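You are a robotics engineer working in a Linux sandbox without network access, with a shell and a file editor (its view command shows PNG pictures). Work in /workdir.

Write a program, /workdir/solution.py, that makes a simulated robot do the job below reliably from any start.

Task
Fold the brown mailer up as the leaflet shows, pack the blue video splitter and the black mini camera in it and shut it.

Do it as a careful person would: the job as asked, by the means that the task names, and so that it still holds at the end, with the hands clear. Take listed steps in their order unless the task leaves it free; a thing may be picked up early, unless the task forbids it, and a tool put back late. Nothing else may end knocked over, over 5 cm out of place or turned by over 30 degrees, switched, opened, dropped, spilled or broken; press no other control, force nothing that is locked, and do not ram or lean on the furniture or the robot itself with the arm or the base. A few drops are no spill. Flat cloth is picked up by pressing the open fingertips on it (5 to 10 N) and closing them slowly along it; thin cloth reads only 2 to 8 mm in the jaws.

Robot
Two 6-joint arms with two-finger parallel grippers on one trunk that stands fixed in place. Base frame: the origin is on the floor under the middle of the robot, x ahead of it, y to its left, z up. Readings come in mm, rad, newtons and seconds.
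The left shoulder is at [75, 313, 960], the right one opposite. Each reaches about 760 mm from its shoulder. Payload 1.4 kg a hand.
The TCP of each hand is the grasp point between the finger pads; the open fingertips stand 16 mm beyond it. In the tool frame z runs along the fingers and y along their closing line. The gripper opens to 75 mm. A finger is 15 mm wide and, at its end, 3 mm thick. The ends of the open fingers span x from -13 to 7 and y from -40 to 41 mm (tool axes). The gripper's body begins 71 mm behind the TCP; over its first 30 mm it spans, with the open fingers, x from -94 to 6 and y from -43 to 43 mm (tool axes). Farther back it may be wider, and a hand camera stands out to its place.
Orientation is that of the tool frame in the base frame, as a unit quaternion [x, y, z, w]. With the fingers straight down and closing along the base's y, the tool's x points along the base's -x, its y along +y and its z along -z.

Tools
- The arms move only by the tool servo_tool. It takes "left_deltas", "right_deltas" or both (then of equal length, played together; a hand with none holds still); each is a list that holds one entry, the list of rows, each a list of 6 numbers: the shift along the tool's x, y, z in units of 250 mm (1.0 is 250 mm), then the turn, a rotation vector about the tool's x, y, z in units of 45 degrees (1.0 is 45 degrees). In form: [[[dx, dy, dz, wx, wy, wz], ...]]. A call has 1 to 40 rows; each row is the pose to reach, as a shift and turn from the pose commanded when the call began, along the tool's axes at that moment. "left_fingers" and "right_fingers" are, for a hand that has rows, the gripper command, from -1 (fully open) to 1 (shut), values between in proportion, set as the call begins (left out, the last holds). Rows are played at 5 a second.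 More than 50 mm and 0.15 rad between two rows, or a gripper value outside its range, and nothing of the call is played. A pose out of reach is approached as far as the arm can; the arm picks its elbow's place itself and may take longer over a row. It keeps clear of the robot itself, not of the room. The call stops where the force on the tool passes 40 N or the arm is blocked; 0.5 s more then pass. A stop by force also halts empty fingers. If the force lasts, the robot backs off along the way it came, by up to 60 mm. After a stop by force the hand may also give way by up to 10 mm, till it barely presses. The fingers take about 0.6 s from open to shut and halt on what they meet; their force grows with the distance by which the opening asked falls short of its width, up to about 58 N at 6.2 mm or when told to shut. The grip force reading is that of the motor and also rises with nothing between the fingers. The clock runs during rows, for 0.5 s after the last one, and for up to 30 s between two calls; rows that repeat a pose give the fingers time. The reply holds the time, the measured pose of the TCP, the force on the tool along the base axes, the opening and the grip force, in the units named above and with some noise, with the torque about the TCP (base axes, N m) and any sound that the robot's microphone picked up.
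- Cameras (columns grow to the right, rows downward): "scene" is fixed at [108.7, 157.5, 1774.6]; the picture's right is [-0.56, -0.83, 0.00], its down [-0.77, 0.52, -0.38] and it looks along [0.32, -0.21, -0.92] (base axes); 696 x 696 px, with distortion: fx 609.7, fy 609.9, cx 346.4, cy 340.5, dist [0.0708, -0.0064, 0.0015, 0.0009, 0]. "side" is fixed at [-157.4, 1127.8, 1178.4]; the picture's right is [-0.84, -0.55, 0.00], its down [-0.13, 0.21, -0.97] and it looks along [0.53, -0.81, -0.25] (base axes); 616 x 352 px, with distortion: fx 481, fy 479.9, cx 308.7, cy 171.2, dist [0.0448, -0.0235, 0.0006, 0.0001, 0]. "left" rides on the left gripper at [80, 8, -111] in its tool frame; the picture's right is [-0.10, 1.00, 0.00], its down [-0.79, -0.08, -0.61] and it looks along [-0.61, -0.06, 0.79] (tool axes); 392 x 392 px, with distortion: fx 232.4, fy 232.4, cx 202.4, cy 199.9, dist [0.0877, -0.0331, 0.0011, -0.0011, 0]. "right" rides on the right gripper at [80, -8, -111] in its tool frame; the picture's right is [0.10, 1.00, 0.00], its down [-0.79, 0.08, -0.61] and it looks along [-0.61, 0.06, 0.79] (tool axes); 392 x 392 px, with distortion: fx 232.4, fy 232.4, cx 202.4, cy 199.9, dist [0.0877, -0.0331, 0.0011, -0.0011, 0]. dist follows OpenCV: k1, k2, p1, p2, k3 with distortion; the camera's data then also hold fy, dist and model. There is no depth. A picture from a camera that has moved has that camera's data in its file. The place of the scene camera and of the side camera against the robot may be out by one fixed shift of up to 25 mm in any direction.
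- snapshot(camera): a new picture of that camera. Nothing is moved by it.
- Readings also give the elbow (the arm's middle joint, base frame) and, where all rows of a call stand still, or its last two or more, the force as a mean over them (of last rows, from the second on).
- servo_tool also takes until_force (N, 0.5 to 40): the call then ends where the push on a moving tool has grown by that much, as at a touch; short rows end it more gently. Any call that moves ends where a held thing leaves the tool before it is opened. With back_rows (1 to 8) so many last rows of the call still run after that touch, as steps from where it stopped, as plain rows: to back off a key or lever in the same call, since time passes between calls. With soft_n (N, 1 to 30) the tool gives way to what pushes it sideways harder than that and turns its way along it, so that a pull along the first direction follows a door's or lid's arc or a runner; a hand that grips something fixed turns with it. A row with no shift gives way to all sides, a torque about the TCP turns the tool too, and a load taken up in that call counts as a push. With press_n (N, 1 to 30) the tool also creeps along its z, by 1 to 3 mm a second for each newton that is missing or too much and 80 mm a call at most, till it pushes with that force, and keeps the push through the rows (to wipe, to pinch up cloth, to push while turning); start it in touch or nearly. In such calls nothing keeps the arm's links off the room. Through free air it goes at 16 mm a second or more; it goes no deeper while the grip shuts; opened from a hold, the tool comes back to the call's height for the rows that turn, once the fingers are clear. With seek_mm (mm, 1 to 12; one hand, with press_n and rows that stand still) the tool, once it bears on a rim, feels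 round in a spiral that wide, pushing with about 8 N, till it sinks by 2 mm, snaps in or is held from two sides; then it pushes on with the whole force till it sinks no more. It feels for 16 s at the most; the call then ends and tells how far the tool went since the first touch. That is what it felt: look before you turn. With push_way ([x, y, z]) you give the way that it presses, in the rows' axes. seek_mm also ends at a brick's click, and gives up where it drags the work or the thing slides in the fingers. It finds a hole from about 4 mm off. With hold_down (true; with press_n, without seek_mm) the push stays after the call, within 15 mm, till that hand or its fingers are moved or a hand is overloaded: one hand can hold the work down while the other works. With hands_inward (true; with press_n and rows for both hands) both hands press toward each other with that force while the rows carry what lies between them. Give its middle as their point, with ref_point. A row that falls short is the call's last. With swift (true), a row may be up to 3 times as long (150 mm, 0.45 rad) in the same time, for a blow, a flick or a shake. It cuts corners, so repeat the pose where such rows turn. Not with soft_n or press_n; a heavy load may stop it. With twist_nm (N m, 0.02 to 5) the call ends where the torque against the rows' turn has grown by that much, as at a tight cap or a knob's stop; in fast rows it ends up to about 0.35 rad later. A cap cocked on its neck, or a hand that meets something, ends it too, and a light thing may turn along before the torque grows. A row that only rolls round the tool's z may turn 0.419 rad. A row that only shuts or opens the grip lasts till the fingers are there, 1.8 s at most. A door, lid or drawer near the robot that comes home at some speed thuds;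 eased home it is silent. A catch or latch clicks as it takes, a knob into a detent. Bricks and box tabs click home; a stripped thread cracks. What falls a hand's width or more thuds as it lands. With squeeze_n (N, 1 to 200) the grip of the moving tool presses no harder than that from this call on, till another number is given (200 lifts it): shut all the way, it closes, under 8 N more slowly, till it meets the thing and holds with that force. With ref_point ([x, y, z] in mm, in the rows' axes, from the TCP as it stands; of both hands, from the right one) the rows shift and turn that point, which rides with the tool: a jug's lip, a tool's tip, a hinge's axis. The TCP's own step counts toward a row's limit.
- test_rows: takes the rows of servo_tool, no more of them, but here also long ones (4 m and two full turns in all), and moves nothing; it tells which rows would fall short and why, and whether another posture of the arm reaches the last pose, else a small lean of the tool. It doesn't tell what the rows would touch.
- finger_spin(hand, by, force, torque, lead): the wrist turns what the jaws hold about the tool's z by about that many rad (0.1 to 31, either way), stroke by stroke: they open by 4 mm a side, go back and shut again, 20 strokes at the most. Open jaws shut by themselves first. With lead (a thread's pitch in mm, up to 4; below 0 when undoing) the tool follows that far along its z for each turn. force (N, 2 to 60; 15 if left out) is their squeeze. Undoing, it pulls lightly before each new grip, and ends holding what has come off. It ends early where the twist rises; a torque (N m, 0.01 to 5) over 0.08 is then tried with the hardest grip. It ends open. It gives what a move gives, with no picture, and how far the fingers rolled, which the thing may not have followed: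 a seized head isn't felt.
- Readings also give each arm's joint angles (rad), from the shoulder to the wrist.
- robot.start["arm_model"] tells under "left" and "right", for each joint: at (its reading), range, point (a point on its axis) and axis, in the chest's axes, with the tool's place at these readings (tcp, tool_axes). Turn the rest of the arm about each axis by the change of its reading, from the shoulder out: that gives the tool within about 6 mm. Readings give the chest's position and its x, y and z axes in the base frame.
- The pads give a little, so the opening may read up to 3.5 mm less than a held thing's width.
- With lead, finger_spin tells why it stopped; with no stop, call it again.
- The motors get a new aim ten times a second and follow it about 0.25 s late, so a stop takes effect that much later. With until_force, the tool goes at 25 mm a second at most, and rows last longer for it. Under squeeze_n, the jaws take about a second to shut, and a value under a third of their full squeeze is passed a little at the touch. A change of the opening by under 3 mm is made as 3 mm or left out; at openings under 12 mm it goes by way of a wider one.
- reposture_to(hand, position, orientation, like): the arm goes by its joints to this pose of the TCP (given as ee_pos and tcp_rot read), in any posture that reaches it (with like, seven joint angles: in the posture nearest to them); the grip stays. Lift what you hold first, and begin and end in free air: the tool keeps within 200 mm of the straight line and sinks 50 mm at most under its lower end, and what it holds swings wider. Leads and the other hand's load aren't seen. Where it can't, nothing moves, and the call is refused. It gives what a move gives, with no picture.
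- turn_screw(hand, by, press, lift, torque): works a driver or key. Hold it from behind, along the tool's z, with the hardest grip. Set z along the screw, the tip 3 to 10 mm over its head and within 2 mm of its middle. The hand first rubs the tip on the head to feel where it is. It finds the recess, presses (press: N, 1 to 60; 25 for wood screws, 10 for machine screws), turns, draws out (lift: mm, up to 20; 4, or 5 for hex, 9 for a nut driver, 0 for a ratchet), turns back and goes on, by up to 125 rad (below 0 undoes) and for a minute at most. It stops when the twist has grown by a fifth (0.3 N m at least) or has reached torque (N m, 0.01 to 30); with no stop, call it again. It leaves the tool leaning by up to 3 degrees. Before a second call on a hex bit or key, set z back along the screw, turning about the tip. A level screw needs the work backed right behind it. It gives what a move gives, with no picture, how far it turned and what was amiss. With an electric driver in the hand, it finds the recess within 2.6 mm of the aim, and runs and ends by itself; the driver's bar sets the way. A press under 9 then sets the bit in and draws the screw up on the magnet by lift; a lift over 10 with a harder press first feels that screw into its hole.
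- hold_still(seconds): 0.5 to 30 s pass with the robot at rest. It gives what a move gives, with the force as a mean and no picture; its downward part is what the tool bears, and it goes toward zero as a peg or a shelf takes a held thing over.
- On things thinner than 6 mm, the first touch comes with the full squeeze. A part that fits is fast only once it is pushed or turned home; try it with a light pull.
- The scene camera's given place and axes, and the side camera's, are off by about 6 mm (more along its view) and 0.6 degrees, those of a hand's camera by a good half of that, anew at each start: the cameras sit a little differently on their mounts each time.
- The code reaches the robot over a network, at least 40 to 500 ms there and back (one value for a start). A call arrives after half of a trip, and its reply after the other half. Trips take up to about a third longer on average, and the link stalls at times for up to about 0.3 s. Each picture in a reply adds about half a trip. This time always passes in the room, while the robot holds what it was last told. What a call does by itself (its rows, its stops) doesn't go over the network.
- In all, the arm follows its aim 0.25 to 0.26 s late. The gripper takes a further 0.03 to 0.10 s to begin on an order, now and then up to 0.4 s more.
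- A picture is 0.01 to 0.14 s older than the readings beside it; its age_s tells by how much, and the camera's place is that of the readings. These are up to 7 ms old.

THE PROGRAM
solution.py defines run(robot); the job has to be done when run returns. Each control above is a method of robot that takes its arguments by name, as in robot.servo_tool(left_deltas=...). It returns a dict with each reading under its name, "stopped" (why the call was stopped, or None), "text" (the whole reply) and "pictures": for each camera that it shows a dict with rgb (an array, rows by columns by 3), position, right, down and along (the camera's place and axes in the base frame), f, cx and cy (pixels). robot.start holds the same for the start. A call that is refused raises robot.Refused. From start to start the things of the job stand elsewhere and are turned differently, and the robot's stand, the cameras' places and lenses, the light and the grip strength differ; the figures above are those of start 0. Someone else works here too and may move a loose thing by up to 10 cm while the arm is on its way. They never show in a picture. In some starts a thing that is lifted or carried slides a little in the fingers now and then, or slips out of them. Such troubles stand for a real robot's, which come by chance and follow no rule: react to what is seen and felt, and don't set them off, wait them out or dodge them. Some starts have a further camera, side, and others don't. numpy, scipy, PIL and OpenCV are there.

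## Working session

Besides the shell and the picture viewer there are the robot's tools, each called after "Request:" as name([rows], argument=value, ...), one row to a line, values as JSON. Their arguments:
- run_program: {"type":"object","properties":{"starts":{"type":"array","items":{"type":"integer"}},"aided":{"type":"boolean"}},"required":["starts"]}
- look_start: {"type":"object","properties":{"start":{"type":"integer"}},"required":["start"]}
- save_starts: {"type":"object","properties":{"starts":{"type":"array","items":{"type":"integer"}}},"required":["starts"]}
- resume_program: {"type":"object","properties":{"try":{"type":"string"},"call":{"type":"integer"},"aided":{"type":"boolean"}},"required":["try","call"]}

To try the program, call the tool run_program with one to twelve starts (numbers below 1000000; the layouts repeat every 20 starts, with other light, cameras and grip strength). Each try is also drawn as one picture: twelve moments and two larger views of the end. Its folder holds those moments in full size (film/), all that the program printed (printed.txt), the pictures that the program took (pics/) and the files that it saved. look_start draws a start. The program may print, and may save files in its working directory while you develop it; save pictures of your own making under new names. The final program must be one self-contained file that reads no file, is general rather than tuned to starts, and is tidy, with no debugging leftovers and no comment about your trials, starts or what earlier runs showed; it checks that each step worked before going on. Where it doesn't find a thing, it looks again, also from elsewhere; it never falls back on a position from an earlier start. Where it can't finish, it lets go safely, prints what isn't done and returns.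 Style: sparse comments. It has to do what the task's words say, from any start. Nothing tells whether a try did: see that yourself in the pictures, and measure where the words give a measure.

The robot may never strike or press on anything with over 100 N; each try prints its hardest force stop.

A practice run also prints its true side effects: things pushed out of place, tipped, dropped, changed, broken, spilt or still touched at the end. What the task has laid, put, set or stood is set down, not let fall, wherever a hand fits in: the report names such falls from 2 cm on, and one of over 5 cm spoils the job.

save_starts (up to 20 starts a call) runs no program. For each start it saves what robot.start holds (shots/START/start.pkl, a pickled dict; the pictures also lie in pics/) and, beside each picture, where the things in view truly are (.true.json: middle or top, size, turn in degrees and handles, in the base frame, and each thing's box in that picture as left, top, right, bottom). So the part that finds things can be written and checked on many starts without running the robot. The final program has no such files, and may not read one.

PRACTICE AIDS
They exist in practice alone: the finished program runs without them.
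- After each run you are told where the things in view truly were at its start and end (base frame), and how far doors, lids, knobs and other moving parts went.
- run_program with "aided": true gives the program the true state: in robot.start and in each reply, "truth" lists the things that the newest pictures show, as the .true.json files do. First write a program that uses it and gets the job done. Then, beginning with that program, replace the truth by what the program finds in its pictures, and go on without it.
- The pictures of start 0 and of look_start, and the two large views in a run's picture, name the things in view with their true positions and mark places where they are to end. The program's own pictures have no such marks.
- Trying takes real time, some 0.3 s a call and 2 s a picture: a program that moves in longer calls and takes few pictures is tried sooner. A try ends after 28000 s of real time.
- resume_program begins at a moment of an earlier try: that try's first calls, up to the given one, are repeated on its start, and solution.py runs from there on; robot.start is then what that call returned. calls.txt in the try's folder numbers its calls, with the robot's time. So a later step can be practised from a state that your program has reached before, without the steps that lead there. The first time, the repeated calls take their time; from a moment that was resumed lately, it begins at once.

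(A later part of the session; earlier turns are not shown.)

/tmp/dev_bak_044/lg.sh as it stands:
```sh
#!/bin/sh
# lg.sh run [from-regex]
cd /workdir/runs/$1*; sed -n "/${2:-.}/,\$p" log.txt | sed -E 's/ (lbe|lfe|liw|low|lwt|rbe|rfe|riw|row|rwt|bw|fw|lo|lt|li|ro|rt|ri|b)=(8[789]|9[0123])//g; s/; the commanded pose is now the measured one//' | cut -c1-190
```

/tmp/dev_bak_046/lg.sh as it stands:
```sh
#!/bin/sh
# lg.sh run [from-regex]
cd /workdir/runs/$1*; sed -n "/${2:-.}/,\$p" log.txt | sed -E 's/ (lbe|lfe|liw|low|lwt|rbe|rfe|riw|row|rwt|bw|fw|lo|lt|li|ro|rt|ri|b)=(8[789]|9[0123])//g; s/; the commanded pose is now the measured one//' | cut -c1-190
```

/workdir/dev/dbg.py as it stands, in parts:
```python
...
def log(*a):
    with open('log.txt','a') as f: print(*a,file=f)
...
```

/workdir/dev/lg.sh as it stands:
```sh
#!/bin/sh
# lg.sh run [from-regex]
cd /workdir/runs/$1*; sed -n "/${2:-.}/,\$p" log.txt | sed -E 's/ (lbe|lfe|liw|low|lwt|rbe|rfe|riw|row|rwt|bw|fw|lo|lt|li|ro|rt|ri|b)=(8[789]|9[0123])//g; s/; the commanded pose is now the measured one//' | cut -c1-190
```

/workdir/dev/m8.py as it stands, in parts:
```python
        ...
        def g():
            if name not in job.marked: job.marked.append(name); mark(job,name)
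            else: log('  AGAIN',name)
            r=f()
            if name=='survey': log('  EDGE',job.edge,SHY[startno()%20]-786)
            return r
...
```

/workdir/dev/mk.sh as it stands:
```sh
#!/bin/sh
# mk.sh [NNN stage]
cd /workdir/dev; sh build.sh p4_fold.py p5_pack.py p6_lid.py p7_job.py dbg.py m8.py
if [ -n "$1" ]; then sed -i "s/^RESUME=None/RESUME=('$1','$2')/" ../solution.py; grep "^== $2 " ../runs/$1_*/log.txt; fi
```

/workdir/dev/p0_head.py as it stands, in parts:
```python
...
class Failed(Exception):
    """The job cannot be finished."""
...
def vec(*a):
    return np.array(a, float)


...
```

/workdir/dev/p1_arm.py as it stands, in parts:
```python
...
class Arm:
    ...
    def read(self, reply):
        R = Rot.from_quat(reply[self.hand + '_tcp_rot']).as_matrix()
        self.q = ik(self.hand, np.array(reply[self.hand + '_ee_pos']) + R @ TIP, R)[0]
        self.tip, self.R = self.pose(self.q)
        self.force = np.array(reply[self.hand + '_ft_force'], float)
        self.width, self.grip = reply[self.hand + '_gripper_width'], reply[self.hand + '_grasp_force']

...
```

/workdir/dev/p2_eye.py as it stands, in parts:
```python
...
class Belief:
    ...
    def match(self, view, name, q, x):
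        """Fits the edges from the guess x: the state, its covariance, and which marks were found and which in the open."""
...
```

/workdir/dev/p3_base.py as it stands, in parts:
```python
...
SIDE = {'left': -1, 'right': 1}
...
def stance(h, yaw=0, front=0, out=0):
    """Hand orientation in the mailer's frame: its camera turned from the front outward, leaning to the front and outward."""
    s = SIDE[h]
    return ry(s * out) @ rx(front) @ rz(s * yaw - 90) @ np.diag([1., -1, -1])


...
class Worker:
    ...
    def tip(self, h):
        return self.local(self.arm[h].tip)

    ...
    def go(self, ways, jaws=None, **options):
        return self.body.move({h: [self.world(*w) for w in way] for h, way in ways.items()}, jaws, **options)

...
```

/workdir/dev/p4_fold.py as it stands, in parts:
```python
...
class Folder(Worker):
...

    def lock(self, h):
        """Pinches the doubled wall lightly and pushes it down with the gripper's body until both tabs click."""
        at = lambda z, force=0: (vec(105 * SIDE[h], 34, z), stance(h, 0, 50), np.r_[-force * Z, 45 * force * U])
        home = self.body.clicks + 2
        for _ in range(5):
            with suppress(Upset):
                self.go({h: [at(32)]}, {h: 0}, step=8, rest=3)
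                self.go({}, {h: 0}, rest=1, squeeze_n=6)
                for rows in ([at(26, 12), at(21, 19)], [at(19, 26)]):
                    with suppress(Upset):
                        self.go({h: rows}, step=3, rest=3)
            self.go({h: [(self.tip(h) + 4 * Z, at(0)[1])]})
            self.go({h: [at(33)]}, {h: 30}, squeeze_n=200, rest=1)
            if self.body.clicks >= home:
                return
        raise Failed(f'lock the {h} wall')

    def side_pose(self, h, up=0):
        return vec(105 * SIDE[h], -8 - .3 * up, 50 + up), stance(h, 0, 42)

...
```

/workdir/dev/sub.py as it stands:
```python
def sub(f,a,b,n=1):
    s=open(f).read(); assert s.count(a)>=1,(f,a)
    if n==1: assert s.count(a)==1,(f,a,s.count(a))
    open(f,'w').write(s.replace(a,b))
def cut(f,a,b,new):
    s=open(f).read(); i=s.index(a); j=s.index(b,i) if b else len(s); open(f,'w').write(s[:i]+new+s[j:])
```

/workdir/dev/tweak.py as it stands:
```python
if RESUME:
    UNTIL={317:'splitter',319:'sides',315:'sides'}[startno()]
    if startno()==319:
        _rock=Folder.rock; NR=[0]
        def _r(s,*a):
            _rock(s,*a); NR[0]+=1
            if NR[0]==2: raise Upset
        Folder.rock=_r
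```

Request:
resume_program(try="044_start319", call=122, aided=true)

```text
start 319: the program ran to its end; ended at 430 s after 106 calls; force stops 0; side effects: none; picture: runs/046_start319/film.png
truly, at the start (base frame, mm): brown mailer middle [388.0, 49.0, 741.0], turned -106.0 degrees; blue video splitter middle [599.0, -200.0, 750.0], turned 143.0 degrees; brown mailer inside top [392.0, 48.0, 743.0], turned -106.0 degrees; black mini camera middle [556.0, 269.0, 751.0], turned 23.0 degrees; top tool cabinet drawer middle [551.0, -650.0, 872.0], slid to 0.0 (shut 0.0, open 375.0); folded work shorts middle [408.0, 528.0, 764.0], turned -89.0 degrees; folded work shorts middle [402.0, 519.0, 748.0], turned -91.0 degrees; second tool cabinet drawer middle [551.0, -650.0, 779.0], slid to 0.0 (shut 0.0, open 375.0); third tool cabinet drawer middle [551.0, -650.0, 685.0], slid to 0.0 (shut 0.0, open 375.0); brown mailer left front ear middle [336.0, 201.0, 741.0], turned to -0.0 degrees (shut 90.0, open 0.0); brown mailer left inner wall middle [447.0, 258.0, 741.0], turned to 0.0 degrees (shut 90.0, open 0.0); brown mailer right inner wall middle [329.0, -159.0, 741.0], turned to 0.0 degrees (shut 90.0, open 0.0); brown mailer left wall top middle [437.0, 222.0, 741.0], turned to 0.0 degrees (shut 90.0, open 0.0); brown mailer right wall top middle [339.0, -124.0, 741.0], turned to 0.0 degrees (shut 90.0, open 0.0); brown mailer left outer wall middle [427.0, 186.0, 741.0], turned to -0.0 degrees (shut 90.0, open 0.0); fourth tool cabinet drawer middle [551.0, -650.0, 592.0], slid to 0.0 (shut 0.0, open 375.0)
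truly, at the end (base frame, mm): brown mailer middle [424.0, 66.0, 741.0], turned -91.0 degrees; blue video splitter middle [593.0, -199.0, 750.0], turned -154.0 degrees; brown mailer inside top [428.0, 66.0, 743.0], turned -91.0 degrees; black mini camera middle [556.0, 269.0, 751.0], turned 23.0 degrees; folded work shorts middle [408.0, 528.0, 764.0], turned -89.0 degrees; folded work shorts middle [402.0, 519.0, 748.0], turned -91.0 degrees; top tool cabinet drawer middle [551.0, -650.0, 872.0], slid to 0.0 (shut 0.0, open 375.0); brown mailer left wall top middle [425.0, 171.0, 810.0], turned to 89.5 degrees (shut 90.0, open 0.0); brown mailer left front ear middle [392.0, 171.0, 774.0], turned to 89.5 degrees (shut 90.0, open 0.0); brown mailer left lid wing middle [486.0, 188.0, 867.0], turned to -1.3 degrees (shut 90.0, open 0.0); brown mailer left outer wall middle [425.0, 175.0, 776.0], turned to 89.6 degrees (shut 90.0, open 0.0); brown mailer left inner wall middle [425.0, 167.0, 776.0], turned to 89.9 degrees (shut 90.0, open 0.0); second tool cabinet drawer middle [551.0, -650.0, 779.0], slid to 0.0 (shut 0.0, open 375.0)
truly, parts that move: top tool cabinet drawer slides from 0 (shut) to 375 (open) mm: 0 at the start, 0 to 0 on the way, 0 at the end; second tool cabinet drawer slides from 0 (shut) to 375 (open) mm: 0 at the start, 0 to 0 on the way, 0 at the end; third tool cabinet drawer slides from 0 (shut) to 375 (open) mm: 0 at the start, 0 to 0 on the way, 0 at the end; brown mailer left front ear turns from 90 (shut) to 0 (open) degrees: -0 at the start, -77.4 to 172 on the way, 89.5 at the end; brown mailer left inner wall turns from 90 (shut) to 0 (open) degrees: 0 at the start, 0 to 108.8 on the way, 89.9 at the end; brown mailer right inner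 wall turns from 90 (shut) to 0 (open) degrees: 0 at the start, -0.1 to 108.9 on the way, 88.5 at the end; brown mailer left wall top turns from 90 (shut) to 0 (open) degrees: 0 at the start, 0 to 98.1 on the way, 89.5 at the end; brown mailer right wall top turns from 90 (shut) to 0 (open) degrees: 0 at the start, -0.1 to 98.1 on the way, 90.9 at the end
The mailer is packed and shut.
```

Request:
resume_program(try="044_start315", call=108, aided=true)

```text
start 315: the program ran to its end; ended at 439 s after 107 calls; force stops 0; side effects: none; picture: runs/047_start315/film.png
truly, at the start (base frame, mm): brown mailer middle [331.0, 102.0, 741.0], turned -71.0 degrees; blue video splitter middle [534.0, -201.0, 750.0], turned -43.0 degrees; brown mailer inside top [335.0, 104.0, 743.0], turned -71.0 degrees; black mini camera middle [622.0, 301.0, 751.0], turned -115.0 degrees; folded work shorts middle [358.0, 528.0, 764.0], turned -89.0 degrees; folded work shorts middle [352.0, 519.0, 748.0], turned -91.0 degrees; top tool cabinet drawer middle [501.0, -650.0, 872.0], slid to 0.0 (shut 0.0, open 375.0); brown mailer left inner wall middle [260.0, 307.0, 741.0], turned to 0.0 degrees (shut 90.0, open 0.0); second tool cabinet drawer middle [501.0, -650.0, 779.0], slid to 0.0 (shut 0.0, open 375.0); brown mailer left wall top middle [272.0, 272.0, 741.0], turned to 0.0 degrees (shut 90.0, open 0.0); brown mailer left back ear middle [375.0, 256.0, 741.0], turned to 0.0 degrees (shut 90.0, open 0.0); brown mailer left outer wall middle [284.0, 237.0, 741.0], turned to -0.0 degrees (shut 90.0, open 0.0); brown mailer left lid wing middle [465.0, 278.0, 741.0], turned to 0.0 degrees (shut 90.0, open 0.0); brown mailer right inner wall middle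 [402.0, -102.0, 741.0], turned to 0.0 degrees (shut 90.0, open 0.0); third tool cabinet drawer middle [501.0, -650.0, 685.0], slid to 0.0 (shut 0.0, open 375.0); brown mailer right wall top middle [390.0, -68.0, 741.0], turned to 0.0 degrees (shut 90.0, open 0.0)
truly, at the end (base frame, mm): brown mailer middle [413.0, 59.0, 741.0], turned -95.0 degrees; blue video splitter middle [534.0, -201.0, 750.0], turned -43.0 degrees; brown mailer inside top [417.0, 59.0, 743.0], turned -95.0 degrees; black mini camera middle [622.0, 301.0, 751.0], turned -115.0 degrees; folded work shorts middle [358.0, 528.0, 764.0], turned -89.0 degrees; folded work shorts middle [352.0, 519.0, 748.0], turned -91.0 degrees; top tool cabinet drawer middle [501.0, -650.0, 872.0], slid to 0.0 (shut 0.0, open 375.0); brown mailer left wall top middle [422.0, 164.0, 810.0], turned to 76.6 degrees (shut 90.0, open 0.0); brown mailer left front ear middle [390.0, 167.0, 775.0], turned to 89.5 degrees (shut 90.0, open 0.0); brown mailer left lid wing middle [485.0, 176.0, 867.0], turned to -1.3 degrees (shut 90.0, open 0.0); second tool cabinet drawer middle [501.0, -650.0, 779.0], slid to 0.0 (shut 0.0, open 375.0); brown mailer left outer wall middle [423.0, 168.0, 776.0], turned to 89.7 degrees (shut 90.0, open 0.0); brown mailer left inner wall middle [422.0, 160.0, 778.0], turned to 102.7 degrees (shut 90.0, open 0.0); brown mailer left back ear middle [455.0, 161.0, 775.0], turned to 89.5 degrees (shut 90.0, open 0.0)
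truly, parts that move: top tool cabinet drawer slides from 0 (shut) to 375 (open) mm: 0 at the start, 0 to 0 on the way, 0 at the end; brown mailer left inner wall turns from 90 (shut) to 0 (open) degrees: 0 at the start, 0 to 116.2 on the way, 102.7 at the end; second tool cabinet drawer slides from 0 (shut) to 375 (open) mm: 0 at the start, 0 to 0 on the way, 0 at the end; brown mailer left wall top turns from 90 (shut) to 0 (open) degrees: 0 at the start, 0 to 80.2 on the way, 76.6 at the end; brown mailer left back ear turns from 90 (shut) to 0 (open) degrees: 0 at the start, 0 to 172 on the way, 89.5 at the end; brown mailer left outer wall turns from 90 (shut) to 0 (open) degrees: -0 at the start, -0.1 to 90.4 on the way, 89.7 at the end; brown mailer left lid wing turns from 90 (shut) to 0 (open) degrees: 0 at the start, -1.7 to 0.1 on the way, -1.3 at the end; brown mailer right inner wall turns from 90 (shut) to 0 (open) degrees: 0 at the start, 0 to 108.4 on the way, 89.3 at the end
The mailer is packed and shut.
```

Request:
resume_program(try="044_start317", call=210, aided=true)

```text
start 317: the program ran to its end; ended at 438 s after 29 calls; force stops 1, the hardest at 40 N; side effects: none; picture: runs/048_start317/film.png
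truly, at the start (base frame, mm): brown mailer middle [376.0, 7.0, 741.0], turned -82.0 degrees; blue video splitter middle [632.0, -157.0, 750.0], turned -105.0 degrees; brown mailer inside top [380.0, 7.0, 743.0], turned -82.0 degrees; black mini camera middle [455.0, 233.0, 751.0], turned 6.0 degrees; top tool cabinet drawer middle [551.0, -650.0, 872.0], slid to 0.0 (shut 0.0, open 375.0); folded work shorts middle [408.0, 528.0, 764.0], turned -89.0 degrees; second tool cabinet drawer middle [551.0, -650.0, 779.0], slid to 0.0 (shut 0.0, open 375.0); folded work shorts middle [402.0, 520.0, 748.0], turned -91.0 degrees; third tool cabinet drawer middle [551.0, -650.0, 685.0], slid to 0.0 (shut 0.0, open 375.0); brown mailer left inner wall middle [346.0, 221.0, 741.0], turned to 0.0 degrees (shut 90.0, open 0.0); brown mailer right inner wall middle [407.0, -208.0, 741.0], turned to 0.0 degrees (shut 90.0, open 0.0); brown mailer left wall top middle [351.0, 185.0, 741.0], turned to 0.0 degrees (shut 90.0, open 0.0); brown mailer right wall top middle [401.0, -171.0, 741.0], turned to 0.0 degrees (shut 90.0, open 0.0); brown mailer left outer wall middle [356.0, 148.0, 741.0], turned to -0.0 degrees (shut 90.0, open 0.0); brown mailer right front ear middle [304.0, -136.0, 741.0], turned to -0.0 degrees (shut 90.0, open 0.0); brown mailer right outer wall middle [396.0, -134.0, 741.0], turned to -0.0 degrees (shut 90.0, open 0.0)
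truly, at the end (base frame, mm): brown mailer middle [403.0, 61.0, 741.0], turned -89.0 degrees; blue video splitter middle [423.0, 38.0, 753.0], turned 93.0 degrees; brown mailer inside top [407.0, 61.0, 743.0], turned -89.0 degrees; black mini camera middle [523.0, 275.0, 751.0], turned -115.0 degrees; folded work shorts middle [408.0, 528.0, 764.0], turned -89.0 degrees; folded work shorts middle [402.0, 520.0, 748.0], turned -91.0 degrees; brown mailer left lid wing middle [461.0, 184.0, 867.0], turned to -1.0 degrees (shut 90.0, open 0.0); brown mailer left wall top middle [401.0, 166.0, 810.0], turned to 89.6 degrees (shut 90.0, open 0.0); brown mailer left front ear middle [368.0, 165.0, 775.0], turned to 89.5 degrees (shut 90.0, open 0.0); top tool cabinet drawer middle [551.0, -650.0, 872.0], slid to 0.0 (shut 0.0, open 375.0); brown mailer left outer wall middle [401.0, 169.0, 776.0], turned to 89.6 degrees (shut 90.0, open 0.0); brown mailer left inner wall middle [401.0, 162.0, 776.0], turned to 89.8 degrees (shut 90.0, open 0.0); brown mailer left back ear middle [434.0, 167.0, 774.0], turned to 89.5 degrees (shut 90.0, open 0.0)
truly, parts that move: top tool cabinet drawer slides from 0 (shut) to 375 (open) mm: 0 at the start, 0 to 0 on the way, 0 at the end; second tool cabinet drawer slides from 0 (shut) to 375 (open) mm: 0 at the start, 0 to 0 on the way, 0 at the end; third tool cabinet drawer slides from 0 (shut) to 375 (open) mm: 0 at the start, 0 to 0 on the way, 0 at the end; brown mailer left inner wall turns from 90 (shut) to 0 (open) degrees: 0 at the start, 0 to 105.5 on the way, 89.8 at the end; brown mailer right inner wall turns from 90 (shut) to 0 (open) degrees: 0 at the start, -0.1 to 107.6 on the way, 89.4 at the end; brown mailer left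 wall top turns from 90 (shut) to 0 (open) degrees: 0 at the start, 0 to 98 on the way, 89.6 at the end; brown mailer right wall top turns from 90 (shut) to 0 (open) degrees: 0 at the start, -0.1 to 98.2 on the way, 90 at the end; brown mailer left outer wall turns from 90 (shut) to 0 (open) degrees: -0 at the start, -0 to 90.4 on the way, 89.6 at the end
The mailer is packed and shut.
```

```bash
cd /workdir && sh dev/lg.sh 047_start315 | cut -c1-170 | head -130
```

```text
== hold call 108 wall 368
take:2 #109 228s L -105,57,87 e-0,-0,1 F-0,1,1 w44/0 bw=45 l=-1 lfe=94 rfe=94 @427,57,-94
  see left OK 122 152 pose 422.7,60.4,-92.5 moved -1.7,-0.5,-0.6 f=90 b=46
take:4 #112 231s L -104,56,44 e1,-1,0 F0,1,1 w44/0 bw=45 lfe=94 rfe=94 @427,57,-94
take:5 #113 233s L -105,55,41 e0,-2,-3 F-1,2,1 w2/59 bw=45 lfe=94 rfe=94 @427,57,-94
leave_fron:2 #114 234s R 68,-59,41 e-1,-1,-1 F1,1,2 w2/59 bw=45 lfe=94 rfe=94 @427,57,-94
leave_fron:3 #115 236s R 69,-59,40 e-1,-2,-2 F1,0,1 w46/0 bw=45 lfe=94 rfe=94 @427,57,-94
leave_fron:4 #116 238s R 66,-58,111 e-4,-1,-0 F1,0,-3 w46/0 bw=45 l=-1 lfe=94 rfe=94 @427,57,-94
take:2 #117 242s R 107,52,85 e2,-0,-1 F-1,0,1 w46/0 bw=45 lfe=94 rfe=94 @427,57,-94
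  see right OK 126 143 pose 422.9,60.3,-92.1 moved 0.2,-0.1,0.4 f=90 b=46
take:4 #120 246s R 106,59,44 e1,0,0 F2,-5,1 w46/0 bw=45 lfe=94 rfe=94 @427,57,-94
take:5 #121 248s R 105,59,43 e0,0,-0 F-1,-1,2 w2/58 bw=45 lfe=94 rfe=94 @427,57,-94
raise_back:12 #122 251s L -103,31,35 e2,3,6 F-1,-0,7 w2/59 | R 104,31,37 e-1,3,7 F-1,1,6 w2/59 lfe=94 rfe=94 @419,54,-91 tilt 4
raise_back:15 #123 252s R 107,28,34 e2,-1,4 F-1,1,-1 w24/0 bw=55 lfe=94 rfe=94 @400,56,-91
raise_back:17 #124 254s R 106,26,29 e1,-2,-0 F2,-2,-0 w24/0 bw=55 lfe=94 rfe=94 @400,56,-91
raise_back:18 #125 256s R 105,25,29 e-0,-2,0 F1,-1,0 w2/59 bw=55 lfe=94 rfe=94 @400,55,-91
rock:9 #126 260s L -80,-11,27 e-1,-0,2 F-0,2,4 w2/59 | R 89,-9,151 e1,2,-4 F4,-0,0 w2/59 bw=55 low=36 rfe=94 @365,31,-90 tilt 36
rock:10 #127 263s L -99,30,31 e6,2,2 F-2,-3,2 w2/58 | R 111,27,28 e6,-0,-1 F-0,-0,4 w2/59 bw=55 low=15 rfe=94 @403,47,-91
rock:9 #128 266s L -85,-9,153 e3,1,-2 F-1,1,0 w2/59 | R 79,-11,25 e1,-0,-0 F0,-0,4 w2/59 bw=56 low=15 row=37 @366,76,-91 tilt 37
rock:10 #129 270s L -111,29,31 e-6,2,2 F-0,0,5 w2/59 | R 99,27,29 e-6,-1,-0 F1,-3,1 w2/59 bw=55 low=15 row=16 @403,62,-91
hold_back_:10 #130 271s R 100,24,26 e-5,-4,-3 F1,-4,12 w2/59 bw=56 low=15 row=16 @403,62,-91
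leave_ear:4 #131 273s L -108,28,30 e-3,0,1 F-1,-0,2 w35/0 bw=56 low=15 row=16 @403,62,-91
leave_ear:5 #132 274s L -103,-10,99 e2,-2,-0 F1,3,0 w35/0 bw=56 low=15 row=16 @403,62,-91
  see scene OK 193 317 pose 400.8,68.3,-89.6 moved -9.2,10.5,0.4 f=95 lo=15 ro=13
  see scene OK 315 435 pose 400.5,68.0,-89.7 moved -0.3,-0.3,-0.2 f=96 b=56 lo=15 ro=14
  MEASURE scene back 56 true 56 lead 46.8
  AGAIN hold
  see left OK 146 161 pose 399.0,65.9,-90.4 moved -1.5,-2.1,-0.6 f=95 b=55 lfe=94 lo=15 ro=14
  see left OK 145 161 pose 399.5,66.0,-90.4 moved 0.5,0.1,-0.0 f=94 b=54 lfe=94 lo=15 ro=14
  MEASURE left back 54 true 56 lead 62.3
take:2 #136 282s L -107,50,85 e-2,-3,0 F-0,-2,0 w45/0 bw=56 low=15 row=16 @403,62,-91
  see left OK 126 148 pose 397.4,68.7,-90.3 moved -2.1,2.8,0.2 f=94 b=54 lfe=94 lo=15 ro=14
take:4 #139 285s L -105,49,48 e0,1,5 F0,1,4 w45/0 bw=56 low=15 row=16 @404,62,-91
take:5 #140 287s L -105,47,47 e-0,-1,4 F-0,-4,3 w2/59 bw=56 low=15 row=16 @404,62,-91
leave_fron:2 #141 289s R 107,38,29 e-8,-1,0 F2,-0,-0 w2/59 bw=55 low=15 row=16 @403,62,-91
leave_fron:3 #142 290s R 110,37,28 e-5,-3,-1 F1,-0,0 w45/0 bw=55 low=15 row=15 @403,62,-91
leave_fron:4 #143 292s R 110,39,104 e-5,-1,4 F-0,-1,-2 w45/0 bw=55 low=15 row=15 @403,62,-91
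take:2 #144 295s R 106,49,84 e1,1,-0 F-0,-2,1 w45/0 bw=55 low=15 row=15 @403,62,-91
  see right OK 133 138 pose 398.2,66.6,-89.5 moved 0.8,-2.1,0.8 f=94 b=54 lfe=94 lo=15 ro=15
take:4 #147 299s R 104,49,42 e-1,-1,-1 F0,-2,1 w45/0 bw=55 low=15 row=15 @403,62,-91
take:5 #148 301s R 105,48,39 e-0,-3,-3 F1,-3,1 w2/59 bw=55 low=15 row=15 @403,62,-91
raise_back:12 #149 304s L -107,19,31 e-2,-7,3 F-2,-4,7 w2/59 | R 103,19,24 e-2,-8,-5 F-3,0,3 w2/60 low=14 row=15 @409,58,-93
rock:9 #150 308s L -80,-2,32 e-3,11,8 F-2,0,9 w2/60 | R 88,-7,155 e1,4,1 F5,1,2 w2/59 low=37 rfe=94 row=15 @387,35,-95 tilt 37
rock:10 #151 310s L -100,28,31 e5,2,3 F-2,-5,4 w2/59 | R 111,20,24 e6,-6,-5 F1,-2,5 w2/59 low=17 row=15 @414,50,-94
rock:9 #152 314s L -83,-10,153 e5,3,-1 F-2,-1,1 w2/59 | R 80,-12,21 e2,-1,-4 F-1,0,3 w2/59 low=16 row=37 @382,73,-94 tilt 37
rock:10 #153 317s L -106,26,31 e-1,0,3 F-1,-2,7 w2/59 | R 103,20,25 e-2,-7,-4 F3,-4,2 w2/59 low=16 rbe=86 row=16 @413,58,-94
hold_back_:10 #154 319s R 104,18,23 e-1,-9,-6 F1,-2,12 w2/59 low=16 rbe=86 row=16 @413,58,-94
leave_ear:4 #155 320s L -108,21,25 e-3,-5,-3 F0,-2,2 w35/0 low=16 rbe=85 row=16 @414,58,-95
leave_ear:5 #156 322s L -106,-0,107 e-1,1,2 F2,4,-1 w35/0 low=16 rbe=85 row=16 @414,58,-95
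  see scene OK 236 343 pose 410.1,64.9,-92.9 moved 0.1,7.1,-2.9 f=90 lfe=94 lo=15 ro=15
  see scene OK 235 343 pose 410.1,65.0,-93.0 moved 0.1,0.1,-0.0 f=90 lo=15 ro=15
  MEASURE scene back 91 true 91 lead 36.0
== sides call 157 wall 631
side_wall:4 #158 325s L -215,-23,100 e-0,-1,0 F1,-2,-1 w60/0 low=16 rbe=85 row=16 @414,58,-95
  see left OK 252 267 pose 410.5,64.9,-93.0 moved 0.3,-0.1,0.0 f=91 lbe=94 lo=16 ro=15
  see left OK 252 267 pose 410.4,65.0,-92.9 moved -0.0,0.1,0.0 f=91 lbe=95 lo=16 ro=15
  MEASURE left left outer 16 true 16 lead 23.8
lift:7 #161 330s L -225,-14,30 e1,-2,-2 F-0,-2,2 w60/0 low=16 rbe=85 row=16 @414,58,-95
lift:8 #162 335s L -125,-14,121 e3,-2,-2 F-3,-1,-2 w60/0 liw=8 low=60 lwt=9 rbe=86 row=16 @414,58,-95
lift:10 #163 337s L -161,-14,141 e-0,-0,-0 F1,-0,-3 w60/0 rbe=86 row=16 @414,58,-95
  see left OK 341 365 pose 411.2,63.6,-92.8 moved 0.8,-1.4,0.1 f=91 lbe=95 lo=24 ro=15
  see left OK 342 365 pose 411.2,63.6,-92.8 moved 0.0,-0.1,-0.0 f=91 lbe=95 lo=24 ro=15
  MEASURE left left outer 24 true nan lead 38.8
side_wall:16 #166 345s L -104,35,127 e4,3,2 F-3,-2,-2 w0/45 l=-1 liw=6 lwt=7 rbe=86 row=16 @414,58,-95
side_wall:18 #167 347s L -82,39,102 e2,5,5 F-3,-3,4 w0/46 l=-1 liw=14 lwt=29 rbe=86 row=16 @414,58,-95
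side_wall:19 #168 348s L -107,36,100 e4,2,6 F2,0,-0 w60/0 liw=10 lwt=45 rbe=86 row=16 @414,58,-95
side_wall:20 #169 351s L -99,28,32 e1,-6,-6 F-0,0,2 w60/0 liw=78 lwt=67 rbe=86 row=16 @414,58,-95
side_wall:21 #170 352s L -99,29,30 e2,-5,-3 F0,-1,4 w42/0 liw=85 lwt=68 rbe=86 row=16 @414,58,-94
lock:6 #171 354s L -106,29,30 e-1,-5,-2 F1,1,4 w8/59 liw=113 lwt=67 rbe=86 row=16 @414,58,-94
lock:7 #172 355s L -106,29,30 e-1,-5,-2 F1,1,2 w9/10 liw=113 lwt=67 rbe=86 row=16 @414,58,-94
lock:10 #173 358s L -105,23,15 e-0,-11,-6 F-1,-4,26 w9/5 liw=111 lwt=69 rbe=86 row=16 @414,58,-94
lock:10 #174 360s L -106,20,10 e-1,-14,-9 F1,-5,34 w9/5 liw=110 lwt=70 rbe=86 row=16 @414,58,-94
lock:11 #175 362s L -104,30,27 e2,10,13 F1,1,5 w9/6 liw=110 lwt=70 rbe=86 row=16 @414,59,-94
lock:12 #176 363s L -101,33,33 e4,-1,0 F1,-2,-1 w30/0 liw=100 lwt=59 rbe=86 row=16 @414,59,-94
lock:6 #177 365s L -106,34,33 e-1,-0,1 F0,-1,2 w8/59 liw=116 lwt=64 rbe=86 row=16 @414,59,-94
lock:7 #178 366s L -105,34,33 e-0,-0,1 F-0,-2,1 w9/10 liw=116 lwt=64 rbe=86 row=16 @414,59,-94
lock:10 #179 369s L -105,28,17 e0,-6,-4 F-1,-3,26 w9/6 liw=111 lwt=69 rbe=86 row=16 @414,59,-94
lock:10 #180 371s L -105,23,11 e-0,-11,-8 F1,-1,31 w9/6 liw=110 lwt=70 rbe=86 row=16 @414,59,-94
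   TEXT ['heard: click, click']
lock:11 #181 373s L -104,34,25 e1,10,11 F0,2,8 w9/8 liw=100 lwt=80 rbe=86 row=16 @414,59,-94
lock:12 #182 374s L -107,32,30 e-2,-2,-3 F0,-1,-3 w30/0 liw=100 lwt=80 rbe=86 row=16 @414,59,-94
side_wall:23 #183 376s L -104,-11,50 e1,-3,0 F1,2,-1 w30/0 liw=100 lwt=80 rbe=86 row=16 @414,59,-94
side_walls:2 #184 378s L -104,-11,50 e1,-3,0 F0,2,0 w9/59 liw=101 lwt=80 rbe=86 row=16 @414,59,-94
side_walls:3 #185 379s L -103,-15,47 e2,-7,-3 F1,3,4 w9/59 liw=101 lwt=79 rbe=86 row=16 @414,59,-94
leave_ear:3 #186 380s R 107,25,25 e-2,-6,-4 F1,-2,1 w2/59 liw=101 lwt=79 rbe=86 row=16 @414,59,-94
leave_ear:4 #187 382s R 107,26,25 e-1,-5,-4 F-0,-1,1 w35/0 liw=101 lwt=79 rbe=86 rfe=94 row=16 @414,59,-94
leave_ear:5 #188 384s R 110,-1,105 e-1,0,3 F-3,3,-2 w35/0 liw=101 lwt=79 rbe=86 rfe=94 row=16 @414,59,-94
side_wall:4 #189 386s R 215,-24,99 e-0,-2,-1 F0,-4,1 w60/0 liw=101 lwt=79 row=16 @414,59,-94
  see right OK 241 258 pose 408.3,64.8,-93.4 moved -3.0,1.3,-0.6 f=91 ro=17
  see right OK 240 258 pose 408.1,65.0,-93.3 moved -0.2,0.2,0.1 f=91 ro=16
  MEASURE right right outer 16 true 16 lead 19.9
lift:7 #192 390s R 226,-14,30 e0,-2,-1 F-1,-1,2 w60/0 liw=101 lwt=79 rbe=86 rfe=94 row=16 @414,59,-94
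lift:8 #193 396s R 124,-13,120 e-3,-1,-2 F4,-2,1 w60/0 liw=101 lwt=79 rfe=94 riw=8 row=61 rwt=8 @413,59,-94
lift:10 #194 398s R 163,-14,140 e2,-2,-0 F-0,-0,-1 w60/0 liw=101 lwt=79 rfe=94 @413,59,-94
  see right OK 338 364 pose 408.9,65.6,-93.3 moved 0.8,0.6,0.1 f=91 rfe=94 ro=24
  see right OK 335 362 pose 408.9,65.7,-93.3 moved 0.0,0.1,0.0 f=91 rfe=94 ro=24
  MEASURE right right outer 24 true nan lead 41.9
side_wall:16 #197 406s R 104,34,127 e-5,2,2 F3,-2,0 w0/45 l=-1 liw=101 lwt=79 riw=6 rwt=7 @413,59,-94
side_wall:18 #198 407s R 74,38,104 e-10,4,7 F4,-1,3 w0/46 l=-1 liw=101 lwt=79 rfe=94 riw=14 rwt=37 @413,59,-94
side_wall:19 #199 409s R 105,34,94 e-6,-0,0 F-2,1,1 w60/0 liw=101 lwt=79 rfe=94 riw=10 rwt=52 @413,59,-94
side_wall:20 #200 411s R 94,32,36 e-6,-2,-2 F1,-1,2 w60/0 liw=101 lwt=79 riw=37 rwt=98 @413,59,-94
side_wall:21 #201 413s R 93,34,35 e-8,-0,2 F-1,-1,2 w42/0 liw=101 lwt=79 riw=43 rwt=98 @413,59,-94
lock:6 #202 414s R 102,35,37 e-3,1,5 F-1,1,1 w8/59 liw=102 lwt=78 riw=108 rwt=72 @414,62,-93
lock:7 #203 416s R 102,35,37 e-3,1,5 F0,0,2 w9/10 liw=102 lwt=78 riw=108 rwt=72 @414,62,-93
   TEXT ['heard: click, click']
lock:10 #204 418s R 105,31,21 e0,-3,0 F1,-2,22 w9/6 liw=103 lwt=78 riw=95 rwt=85 @413,62,-93
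lock:10 #205 420s R 109,27,14 e4,-7,-5 F0,-1,28 w10/7 liw=103 lwt=78 @413,62,-93
lock:11 #206 422s R 103,33,25 e-6,6,7 F-4,2,2 w10/7 liw=103 lwt=78 @413,61,-93
lock:12 #207 424s R 108,32,30 e3,-2,-3 F1,-1,-2 w30/0 liw=103 lwt=78 @413,61,-93
side_wall:23 #208 425s R 104,-9,51 e-1,-1,1 F3,-1,-2 w30/0 liw=103 lwt=78 @413,61,-93
side_walls:6 #209 426s L -105,-9,52 e-0,-1,2 F-0,0,-1 w9/59 liw=103 lwt=78 @414,60,-95 tilt 1
side_walls:7 #210 428s L -105,-9,52 e0,-1,2 F-0,0,-1 w30/0 liw=103 lwt=77 @413,59,-95
side_walls:8 #211 429s L -105,-27,117 e0,1,2 F-1,-1,-1 w30/0 | R 101,-27,116 e-4,0,1 F-0,-1,-2 w30/0 liw=103 lwt=77 @413,59,-95
route:11 #212 432s L -124,-167,246 e1,-1,1 F-0,-1,-1 w75/0 l=0 liw=103 lwt=77 @413,59,-95
park:6 #213 434s L -393,-229,242 e-2,2,-3 F2,-2,-2 w75/0 l=0 liw=103 lwt=77 @413,59,-95
route:11 #214 437s R 275,-144,247 e1,-1,2 F-1,1,-1 w75/0 l=0 lwt=77 @413,59,-95
park:6 #215 439s R 548,-178,243 e1,-0,-2 F-2,-2,-2 w75/0 liw=103 lwt=77 @413,59,-95
== end call 215 wall 875
```

```bash
cd /workdir && sh dev/lg.sh 046_start319 | cut -c1-170 | sed -n '18,70p'; echo; sh dev/lg.sh 048_start317 | cut -c1-170
```

```text
rock:10 #141 264s L -99,18,27 e6,-9,-2 F-2,-5,7 w2/51 | R 111,28,29 e6,0,0 F2,-0,6 w2/51 lbe=82 low=16 rbe=97 rfe=98 @409,46,-84 tilt 1
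rock:9 #142 267s L -85,-6,158 e3,4,3 F-4,1,4 w2/51 | R 84,6,37 e6,16,12 F2,2,8 w2/50 lbe=84 low=16 rbe=95 rfe=97 row=36 @388,70,-81 tilt 36
rock:10 #143 270s L -110,22,26 e-5,-6,-3 F-1,-3,9 w2/51 | R 101,26,30 e-4,-1,0 F3,-2,2 w2/51 lfe=94 low=15 row=15 @408,61,-86
  UPSET ('left', 'right')
back_off:6 #144 272s L -110,22,27 e0,0,0 F-0,-1,-0 w30/0 | R 101,26,30 e-0,1,0 F-1,1,1 w30/0 bw=43 low=15 row=14 @407,61,-86 tilt 8
back_off:7 #145 273s L -109,1,49 e1,0,1 F1,3,-2 w30/0 | R 102,4,50 e0,-1,-1 F-1,2,-1 w30/0 bw=42 low=15 row=14 @407,61,-86 tilt 11
back_off:8 #146 274s L -108,1,143 e1,1,3 F-0,-0,-1 w30/0 | R 102,5,139 e1,-0,-1 F1,1,-2 w30/0 bw=41 low=15 row=14 @416,62,-87 tilt 35
  AGAIN hold
press_base:2 #147 280s R 57,26,-3 e5,-7,-6 F0,-0,25 w30/0 bw=39 l=-1 low=15 row=14 @405,61,-87
  see left OK 167 202 pose 407.1,55.2,-87.7 moved -2.9,1.9,2.3 f=90 b=39 lo=15
  see left OK 167 202 pose 406.7,55.3,-87.7 moved -0.5,0.1,0.1 f=90 b=39 lo=15
  MEASURE left back 39 true 39 lead 35.7
take:2 #150 286s L -105,66,91 e0,1,6 F-3,-8,-0 w45/0 bw=39 l=-1 low=15 row=14 @405,61,-87
  see left OK 114 126 pose 404.3,56.9,-87.8 moved -2.3,1.6,-0.1 f=90 b=39 lo=15
take:4 #153 289s L -105,63,44 e0,-0,1 F0,1,2 w45/0 bw=39 low=15 row=14 @405,61,-87
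take:5 #154 290s L -105,62,42 e0,-1,-2 F0,-1,1 w2/51 bw=39 low=15 row=14 @405,61,-87
rise:1 #155 292s R 57,37,111 e1,1,1 F-3,5,-0 w30/0 bw=38 l=-1 low=15 row=14 @404,60,-87
take:2 #156 296s R 106,59,83 e1,-0,-2 F1,-1,1 w45/0 bw=38 low=15 row=14 @404,60,-87
  see right OK 100 150 pose 404.0,53.4,-87.8 moved -0.3,-3.4,-0.0 f=90 b=39 lo=15
take:4 #159 300s R 106,65,42 e1,-0,-1 F-1,1,1 w45/0 bw=38 low=15 row=14 @404,60,-87
take:5 #160 301s R 105,65,40 e0,-1,-3 F0,1,1 w2/51 bw=38 low=15 row=14 @405,59,-86
raise_back:12 #161 306s L -106,27,30 e-1,-2,-2 F-1,-3,5 w2/51 | R 103,29,32 e-2,-2,-2 F2,-1,5 w2/50 low=14 row=14 @409,60,-88
raise_back:15 #162 307s L -104,30,31 e1,0,-1 F0,-1,1 w24/0 low=14 row=14 @409,60,-88
raise_back:17 #163 308s L -104,25,29 e1,-2,-0 F-1,-6,2 w24/0 low=14 row=14 @414,62,-91
raise_back:18 #164 310s L -106,25,29 e-1,-2,-1 F-0,-4,2 w2/51 low=14 row=14 @415,62,-91
raise_back:15 #165 311s R 104,29,33 e-1,-2,-1 F2,-0,2 w24/0 low=14 row=14 @415,62,-91
raise_back:17 #166 313s R 105,26,29 e0,-2,-1 F2,-3,1 w24/0 low=14 row=14 @420,59,-89
raise_back:18 #167 314s R 105,26,29 e0,-1,-1 F2,-3,1 w2/51 low=14 row=14 @420,59,-88
raise_back:12 #168 317s L -104,23,31 e1,-2,3 F1,1,6 w2/51 | R 103,23,31 e-2,-3,3 F-0,2,5 w2/51 low=14 row=14 @420,59,-88 tilt 2
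rock:9 #169 321s L -81,-4,29 e-4,8,4 F-1,-0,5 w2/51 | R 86,-10,155 e-2,2,2 F3,0,2 w2/51 low=37 row=14 @391,41,-90 tilt 37
rock:10 #170 323s L -98,17,28 e7,-8,1 F0,-6,5 w2/51 | R 112,24,28 e7,-1,0 F3,1,6 w2/51 lbe=84 low=17 rbe=94 row=14 @416,47,-86
rock:9 #171 327s L -88,-8,157 e0,5,3 F-3,-0,1 w2/51 | R 79,-4,31 e2,8,7 F2,0,7 w2/51 low=16 row=37 @392,78,-86 tilt 37
rock:10 #172 330s L -111,24,29 e-6,-1,1 F-0,0,6 w2/52 | R 99,20,29 e-6,-6,1 F1,-4,4 w2/51 low=16 rfe=86 row=16 @417,68,-90
hold_back_:10 #173 331s R 100,18,26 e-5,-8,-2 F1,-2,14 w2/51 low=16 rfe=86 row=16 @417,68,-90
leave_ear:4 #174 332s L -108,24,26 e-3,-2,-2 F-0,-0,1 w35/0 low=16 rfe=86 row=16 @417,68,-90
leave_ear:5 #175 334s L -104,1,106 e1,2,1 F1,4,-2 w35/0 l=-1 low=16 rfe=86 row=16 @417,68,-90
  see scene OK 303 441 pose 415.3,60.9,-90.3 moved 5.3,7.7,-0.3 f=88 lo=15 ro=14
  see scene OK 254 367 pose 415.3,61.0,-90.2 moved -0.0,0.1,0.0 f=88 lo=15 ro=14
  MEASURE scene back 88 true 88 lead 72.9
== sides call 176 wall 652
side_wall:4 #177 337s L -215,-23,99 e-0,-1,-1 F0,-2,-0 w60/0 low=16 rfe=86 row=16 @417,68,-90
  see left OK 262 280 pose 416.2,62.4,-90.2 moved 0.8,1.4,0.0 f=89 lo=17 ro=14
  see left OK 259 279 pose 416.3,62.5,-90.2 moved 0.1,0.1,0.0 f=89 lo=17 ro=14
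  MEASURE left left outer 17 true 16 lead 25.6
lift:7 #180 340s L -224,-14,32 e1,-2,-1 F-0,0,1 w60/0 low=16 rfe=86 row=16 @417,68,-90
lift:8 #181 345s L -123,-14,121 e5,-2,-1 F-1,-1,-2 w60/0 liw=7 low=63 lwt=7 rfe=86 row=16 @417,68,-90
lift:10 #182 347s L -160,-14,143 e-1,0,2 F1,-0,-2 w60/0 rfe=86 row=16 @417,68,-90
  see left OK 355 395 pose 417.3,61.3,-90.2 moved 1.0,-1.2,-0.0 f=88 lo=25 ro=14
  see left OK 354 395 pose 417.4,61.2,-90.2 moved 0.1,-0.1,-0.0 f=88 lo=25 ro=14
  MEASURE left left outer 25 true nan lead 43.4
side_wall:16 #185 355s L -105,34,128 e4,2,2 F-2,-3,0 w0/38 l=-2 liw=6 lwt=7 rfe=86 row=16 @417,68,-90
side_wall:18 #186 356s L -77,38,102 e7,4,5 F-2,-0,3 w0/38 l=-2 liw=13 lwt=36 rfe=86 row=16 @417,68,-90
side_wall:19 #187 358s L -106,34,96 e5,0,2 F-1,1,2 w60/0 liw=10 lwt=49 rfe=86 row=16 @417,68,-90

== splitter call 210 wall 661
  SPOT scene the video splitter boxed None 0.88 0.84 0.82 true [('676,-152,750', -86.0, 0)] local None
  SPOT scene the video splitter  678,-146,95 0.87 0.84 0.82 true [('676,-152,750', -86.0, 0)] local 213,269,0
  GRIP cost,az,pitch,roll,jaws 554,247,45,-6,75
unpark:1 #213 381s R 256,-159,244 e-4,0,-1 F2,-2,-2 w75/0 l=-0 @408,61,-89
route:11 #214 384s R 211,269,68 e-2,-1,1 F3,-11,-1 w0/34 l=-0 @408,61,-89
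drag:11 #215 389s R 220,171,22 e-2,1,0 F1,4,2 w0/34 l=-0 @408,61,-89
drag:12 #216 390s R 220,170,67 e-1,0,-0 F2,-2,-2 w0/34 l=-0 @408,61,-89
  AGAIN splitter
park:4 #217 391s R 218,142,122 e-3,1,0 F-1,4,-2 w0/34 l=-0 @408,61,-89
route:11 #218 394s R 261,-161,245 e0,-2,0 F1,1,1 w75/0 l=-0 @408,61,-89
park:6 #219 396s R 531,-212,244 e1,2,-1 F-0,1,0 w75/0 @408,61,-89
  SPOT scene the video splitter boxed None 0.85 0.84 0.82 true [('591,-158,750', -84.0, 0)] local None
  SPOT scene the video splitter  594,-153,96 0.85 0.83 0.82 true [('591,-158,750', -84.0, 0)] local 219,185,0
  GRIP cost,az,pitch,roll,jaws 35,96,5,12,64
unpark:1 #222 399s R 258,-159,244 e-3,1,-1 F2,-3,-2 w75/0 l=-0 @408,61,-89
route:11 #223 407s R 211,173,72 e-0,1,0 F0,-5,0 w64/0 l=-0 @408,61,-89
  SPOT right the video splitter  594,-152,97 0.97 0.94 0.92 true [('591,-158,750', -84.0, 0)] local 217,186,0
pick:19 #226 411s R 215,186,6 e0,-1,-3 F0,-4,1 w64/0 l=-0 @408,61,-89
pick:20 #227 413s R 215,186,6 e0,-1,-0 F-1,1,5 w45/51 l=-0 @408,61,-89
pick:25 #228 414s R 210,168,65 e-1,-5,-7 F1,-2,-1 w45/48 l=-0 @408,61,-89
route:11 #229 422s R 28,-38,116 e-0,-3,-5 F2,-1,-1 w44/48 l=-0 @408,61,-89
  see right OK 125 139 pose 407.7,62.4,-88.7 moved 1.8,-0.3,0.5 f=90
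put:7 #232 424s R 29,-32,109 e0,-1,-4 F-1,0,1 w44/48 l=-0 @408,61,-89
put:9 #233 427s R 29,14,19 e0,-2,2 F2,-3,5 w44/48 l=-0 @408,61,-89
put:12 #234 429s R 27,15,20 e-1,1,0 F-2,3,-1 w55/0 l=0 @403,61,-89
put:13 #235 431s R 26,-40,133 e-2,0,1 F-1,1,-1 w55/0 l=0 @403,61,-89
  SPOT right the video splitter boxed 425,43,93 0.92 0.88 0.86 true [('423,38,753', 93.0, 0)] local 20,17,0
route:11 #238 436s R 259,-165,247 e1,-1,2 F-0,3,1 w75/0 l=0 @403,61,-89
park:6 #239 438s R 530,-219,243 e2,0,-2 F-2,-1,-1 w75/0 @403,61,-89
== end call 239 wall 737
```

```bash
cd /workdir && python3 - <<'E'
import glob,re
for d in sorted(glob.glob('runs/04[3467]_start*')):
    L=open(d+'/log.txt').read().split('\n'); out={'L':[],'R':[]}; click=''
    for l in L:
        if 'TEXT' in l: click+='C'*l.count('click')+'B'*l.count('blocked')+'F'*l.count('limit'); continue
        m=re.match(r'lock:(\d+) #\d+ \d+s ([LR]) [-\d]+,([-\d]+),([-\d]+) e[^ ]+ F[-\d]+,[-\d]+,([-\d]+)',l)
        if m and m[1] in('7','10','12'):
            s=m[2].lower(); g=lambda k:(re.search(' '+s+k+r'=(\d+)',l) or [0,'-'])[1]
            out[m[2]].append(f"{click}{m[3]},{m[4]},{m[5]}N:{g('wt')}" if m[1]=='10' else f"{click}({g('wt')})")
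        click=''
    if out['L']: print(d[-3:],'L',' '.join(out['L'])[:110],'| R',' '.join(out['R'])[:110])
E
grep -n "tab\|slot\|latch" /workdir/shots/0/pics/*scene.true.json | head; ls runs/047_start315/film
```

```text
300 L (73) 30,25,4N:90 | R (68) 29,26,-1N:90
301 L (69) 33,26,-2N:90 -19,48,6N:90 | R (68) 34,25,1N:91
302 L (74) 30,25,-2N:90 -15,46,4N:90 | R (70) 32,25,-0N:92
303 L (68) 30,26,-4N:90 -16,48,7N:90 | R (68) 34,25,1N:91
304 L (71) 31,25,1N:91 | R (73) 35,26,2N:90
305 L (68) 32,27,0N:90 | R (78) 35,27,3N:91
306 L (71) 32,27,1N:91 | R (68) 33,26,1N:90
307 L (73) 31,24,-0N:90 -14,49,8N:90 | R (71) 34,26,-4N:84
308 L (73) 31,25,0N:90 | R (68) 32,26,-3N:90
309 L (76) 31,26,-3N:91 | R (73) 33,25,0N:90
310 L (77) 28,24,-0N:90 | R (73) 35,26,4N:91
311 L (74) 32,25,8N:91 | R (75) 35,26,-2N:91
312 L (76) (77) CC26,18,24N:88 22,14,31N:90 (90) | R (76) CC30,19,20N:86 26,11,27N:90 (90)
313 L (68) CC28,18,20N:84 25,11,27N:90 (90) | R (69) CC28,18,21N:87 B35,25,7N:91 (90)
315 L (24) B78,76,3N:24 B83,75,1N:25 (18) (19) B71,69,3N:20 B75,69,5N:19 (23) (20) B70,68,5N:21 B74,68,5N:22 (22) (2 | R 32,26,12N:- 31,26,11N:- 31,25,11N:- 31,25,13N:- 32,24,11N:-
316 L (70) CC26,17,25N:91 23,12,31N:91 (90) | R (70) CC29,20,21N:85 26,13,25N:90 (90)
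317 L (75) CC29,19,25N:91 24,14,30N:91 (90) | R (73) CC30,20,22N:91 26,13,30N:91 (90)
318 L (68) CC27,18,22N:90 24,12,29N:90 (90) | R (69) CC28,17,20N:84 B36,25,6N:91 (90)
320 L (70) CC25,16,25N:90 21,12,31N:90 (90) | R (72) CC31,21,23N:90 27,14,30N:90 (90)
322 L (72) CC28,18,26N:90 24,14,33N:90 (90) | R (71) CC25,14,20N:88 B31,23,6N:91 (90)
328 L (71) CC27,17,25N:91 23,13,34N:91 (90) | R (68) CC31,23,23N:90 28,17,28N:90 (89)
331 L (74) CC26,17,22N:91 21,9,26N:91 (91) | R (73) CC31,22,23N:91 28,16,29N:91 (90)
319 L (71) CC28,19,26N:91 24,14,33N:91 (90) | R (72) CC29,18,21N:90 25,11,25N:91 (91)
315 L (67) 23,15,26N:69 20,10,34N:70 (59) (64) 28,17,26N:69 23,11,31N:70 (80) | R (72) CC31,21,22N:85 27,14,28N:90 (90)
00_0s.png
01_24s.png
02_53s.png
03_73s.png
04_95s.png
05_121s.png
06_154s.png
07_195s.png
08_248s.png
09_291s.png
10_363s.png
11_439s.png
```

```bash
cd /workdir/dev && cat > e1.py <<'E'
from sub import *
cut('p4_fold.py','''    def lock(self, h):''','''    def side_pose(''','''    def lock(self, h):
        """Pinches the doubled wall lightly, pushes it down with the gripper's body until both tabs click, then seats it."""
        at = lambda z, force=0: (vec(105 * SIDE[h], 34, z), stance(h, 0, 50), np.r_[-force * Z, 45 * force * U])
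        home = self.body.clicks + 2
        for _ in range(6):
            with suppress(Upset):
                self.go({h: [at(32)]}, {h: 0}, step=8, rest=3)
                self.go({}, {h: 0}, rest=1, squeeze_n=6)
                self.go({h: [at(26, 12), at(21, 19)]}, step=3, rest=3)
            clicked = self.body.clicks >= home
            with suppress(Upset):
                self.go({h: [at(19, 26)]}, step=3, rest=3)
            self.go({h: [(self.tip(h) + 4 * Z, at(0)[1])]})
            self.go({h: [at(33)]}, {h: 30}, squeeze_n=200, rest=1)
            if clicked:
                return
        raise Failed(f'lock the {h} wall')

''')
E
python3 e1.py; : > tweak.py; sh mk.sh; python3 dry.py 3 | tail -3
```

```text
   grip the mini camera 574,293,-54 -> 10,126,10,0,75
The mailer is packed and shut.
start 3 time 524 calls 242
```

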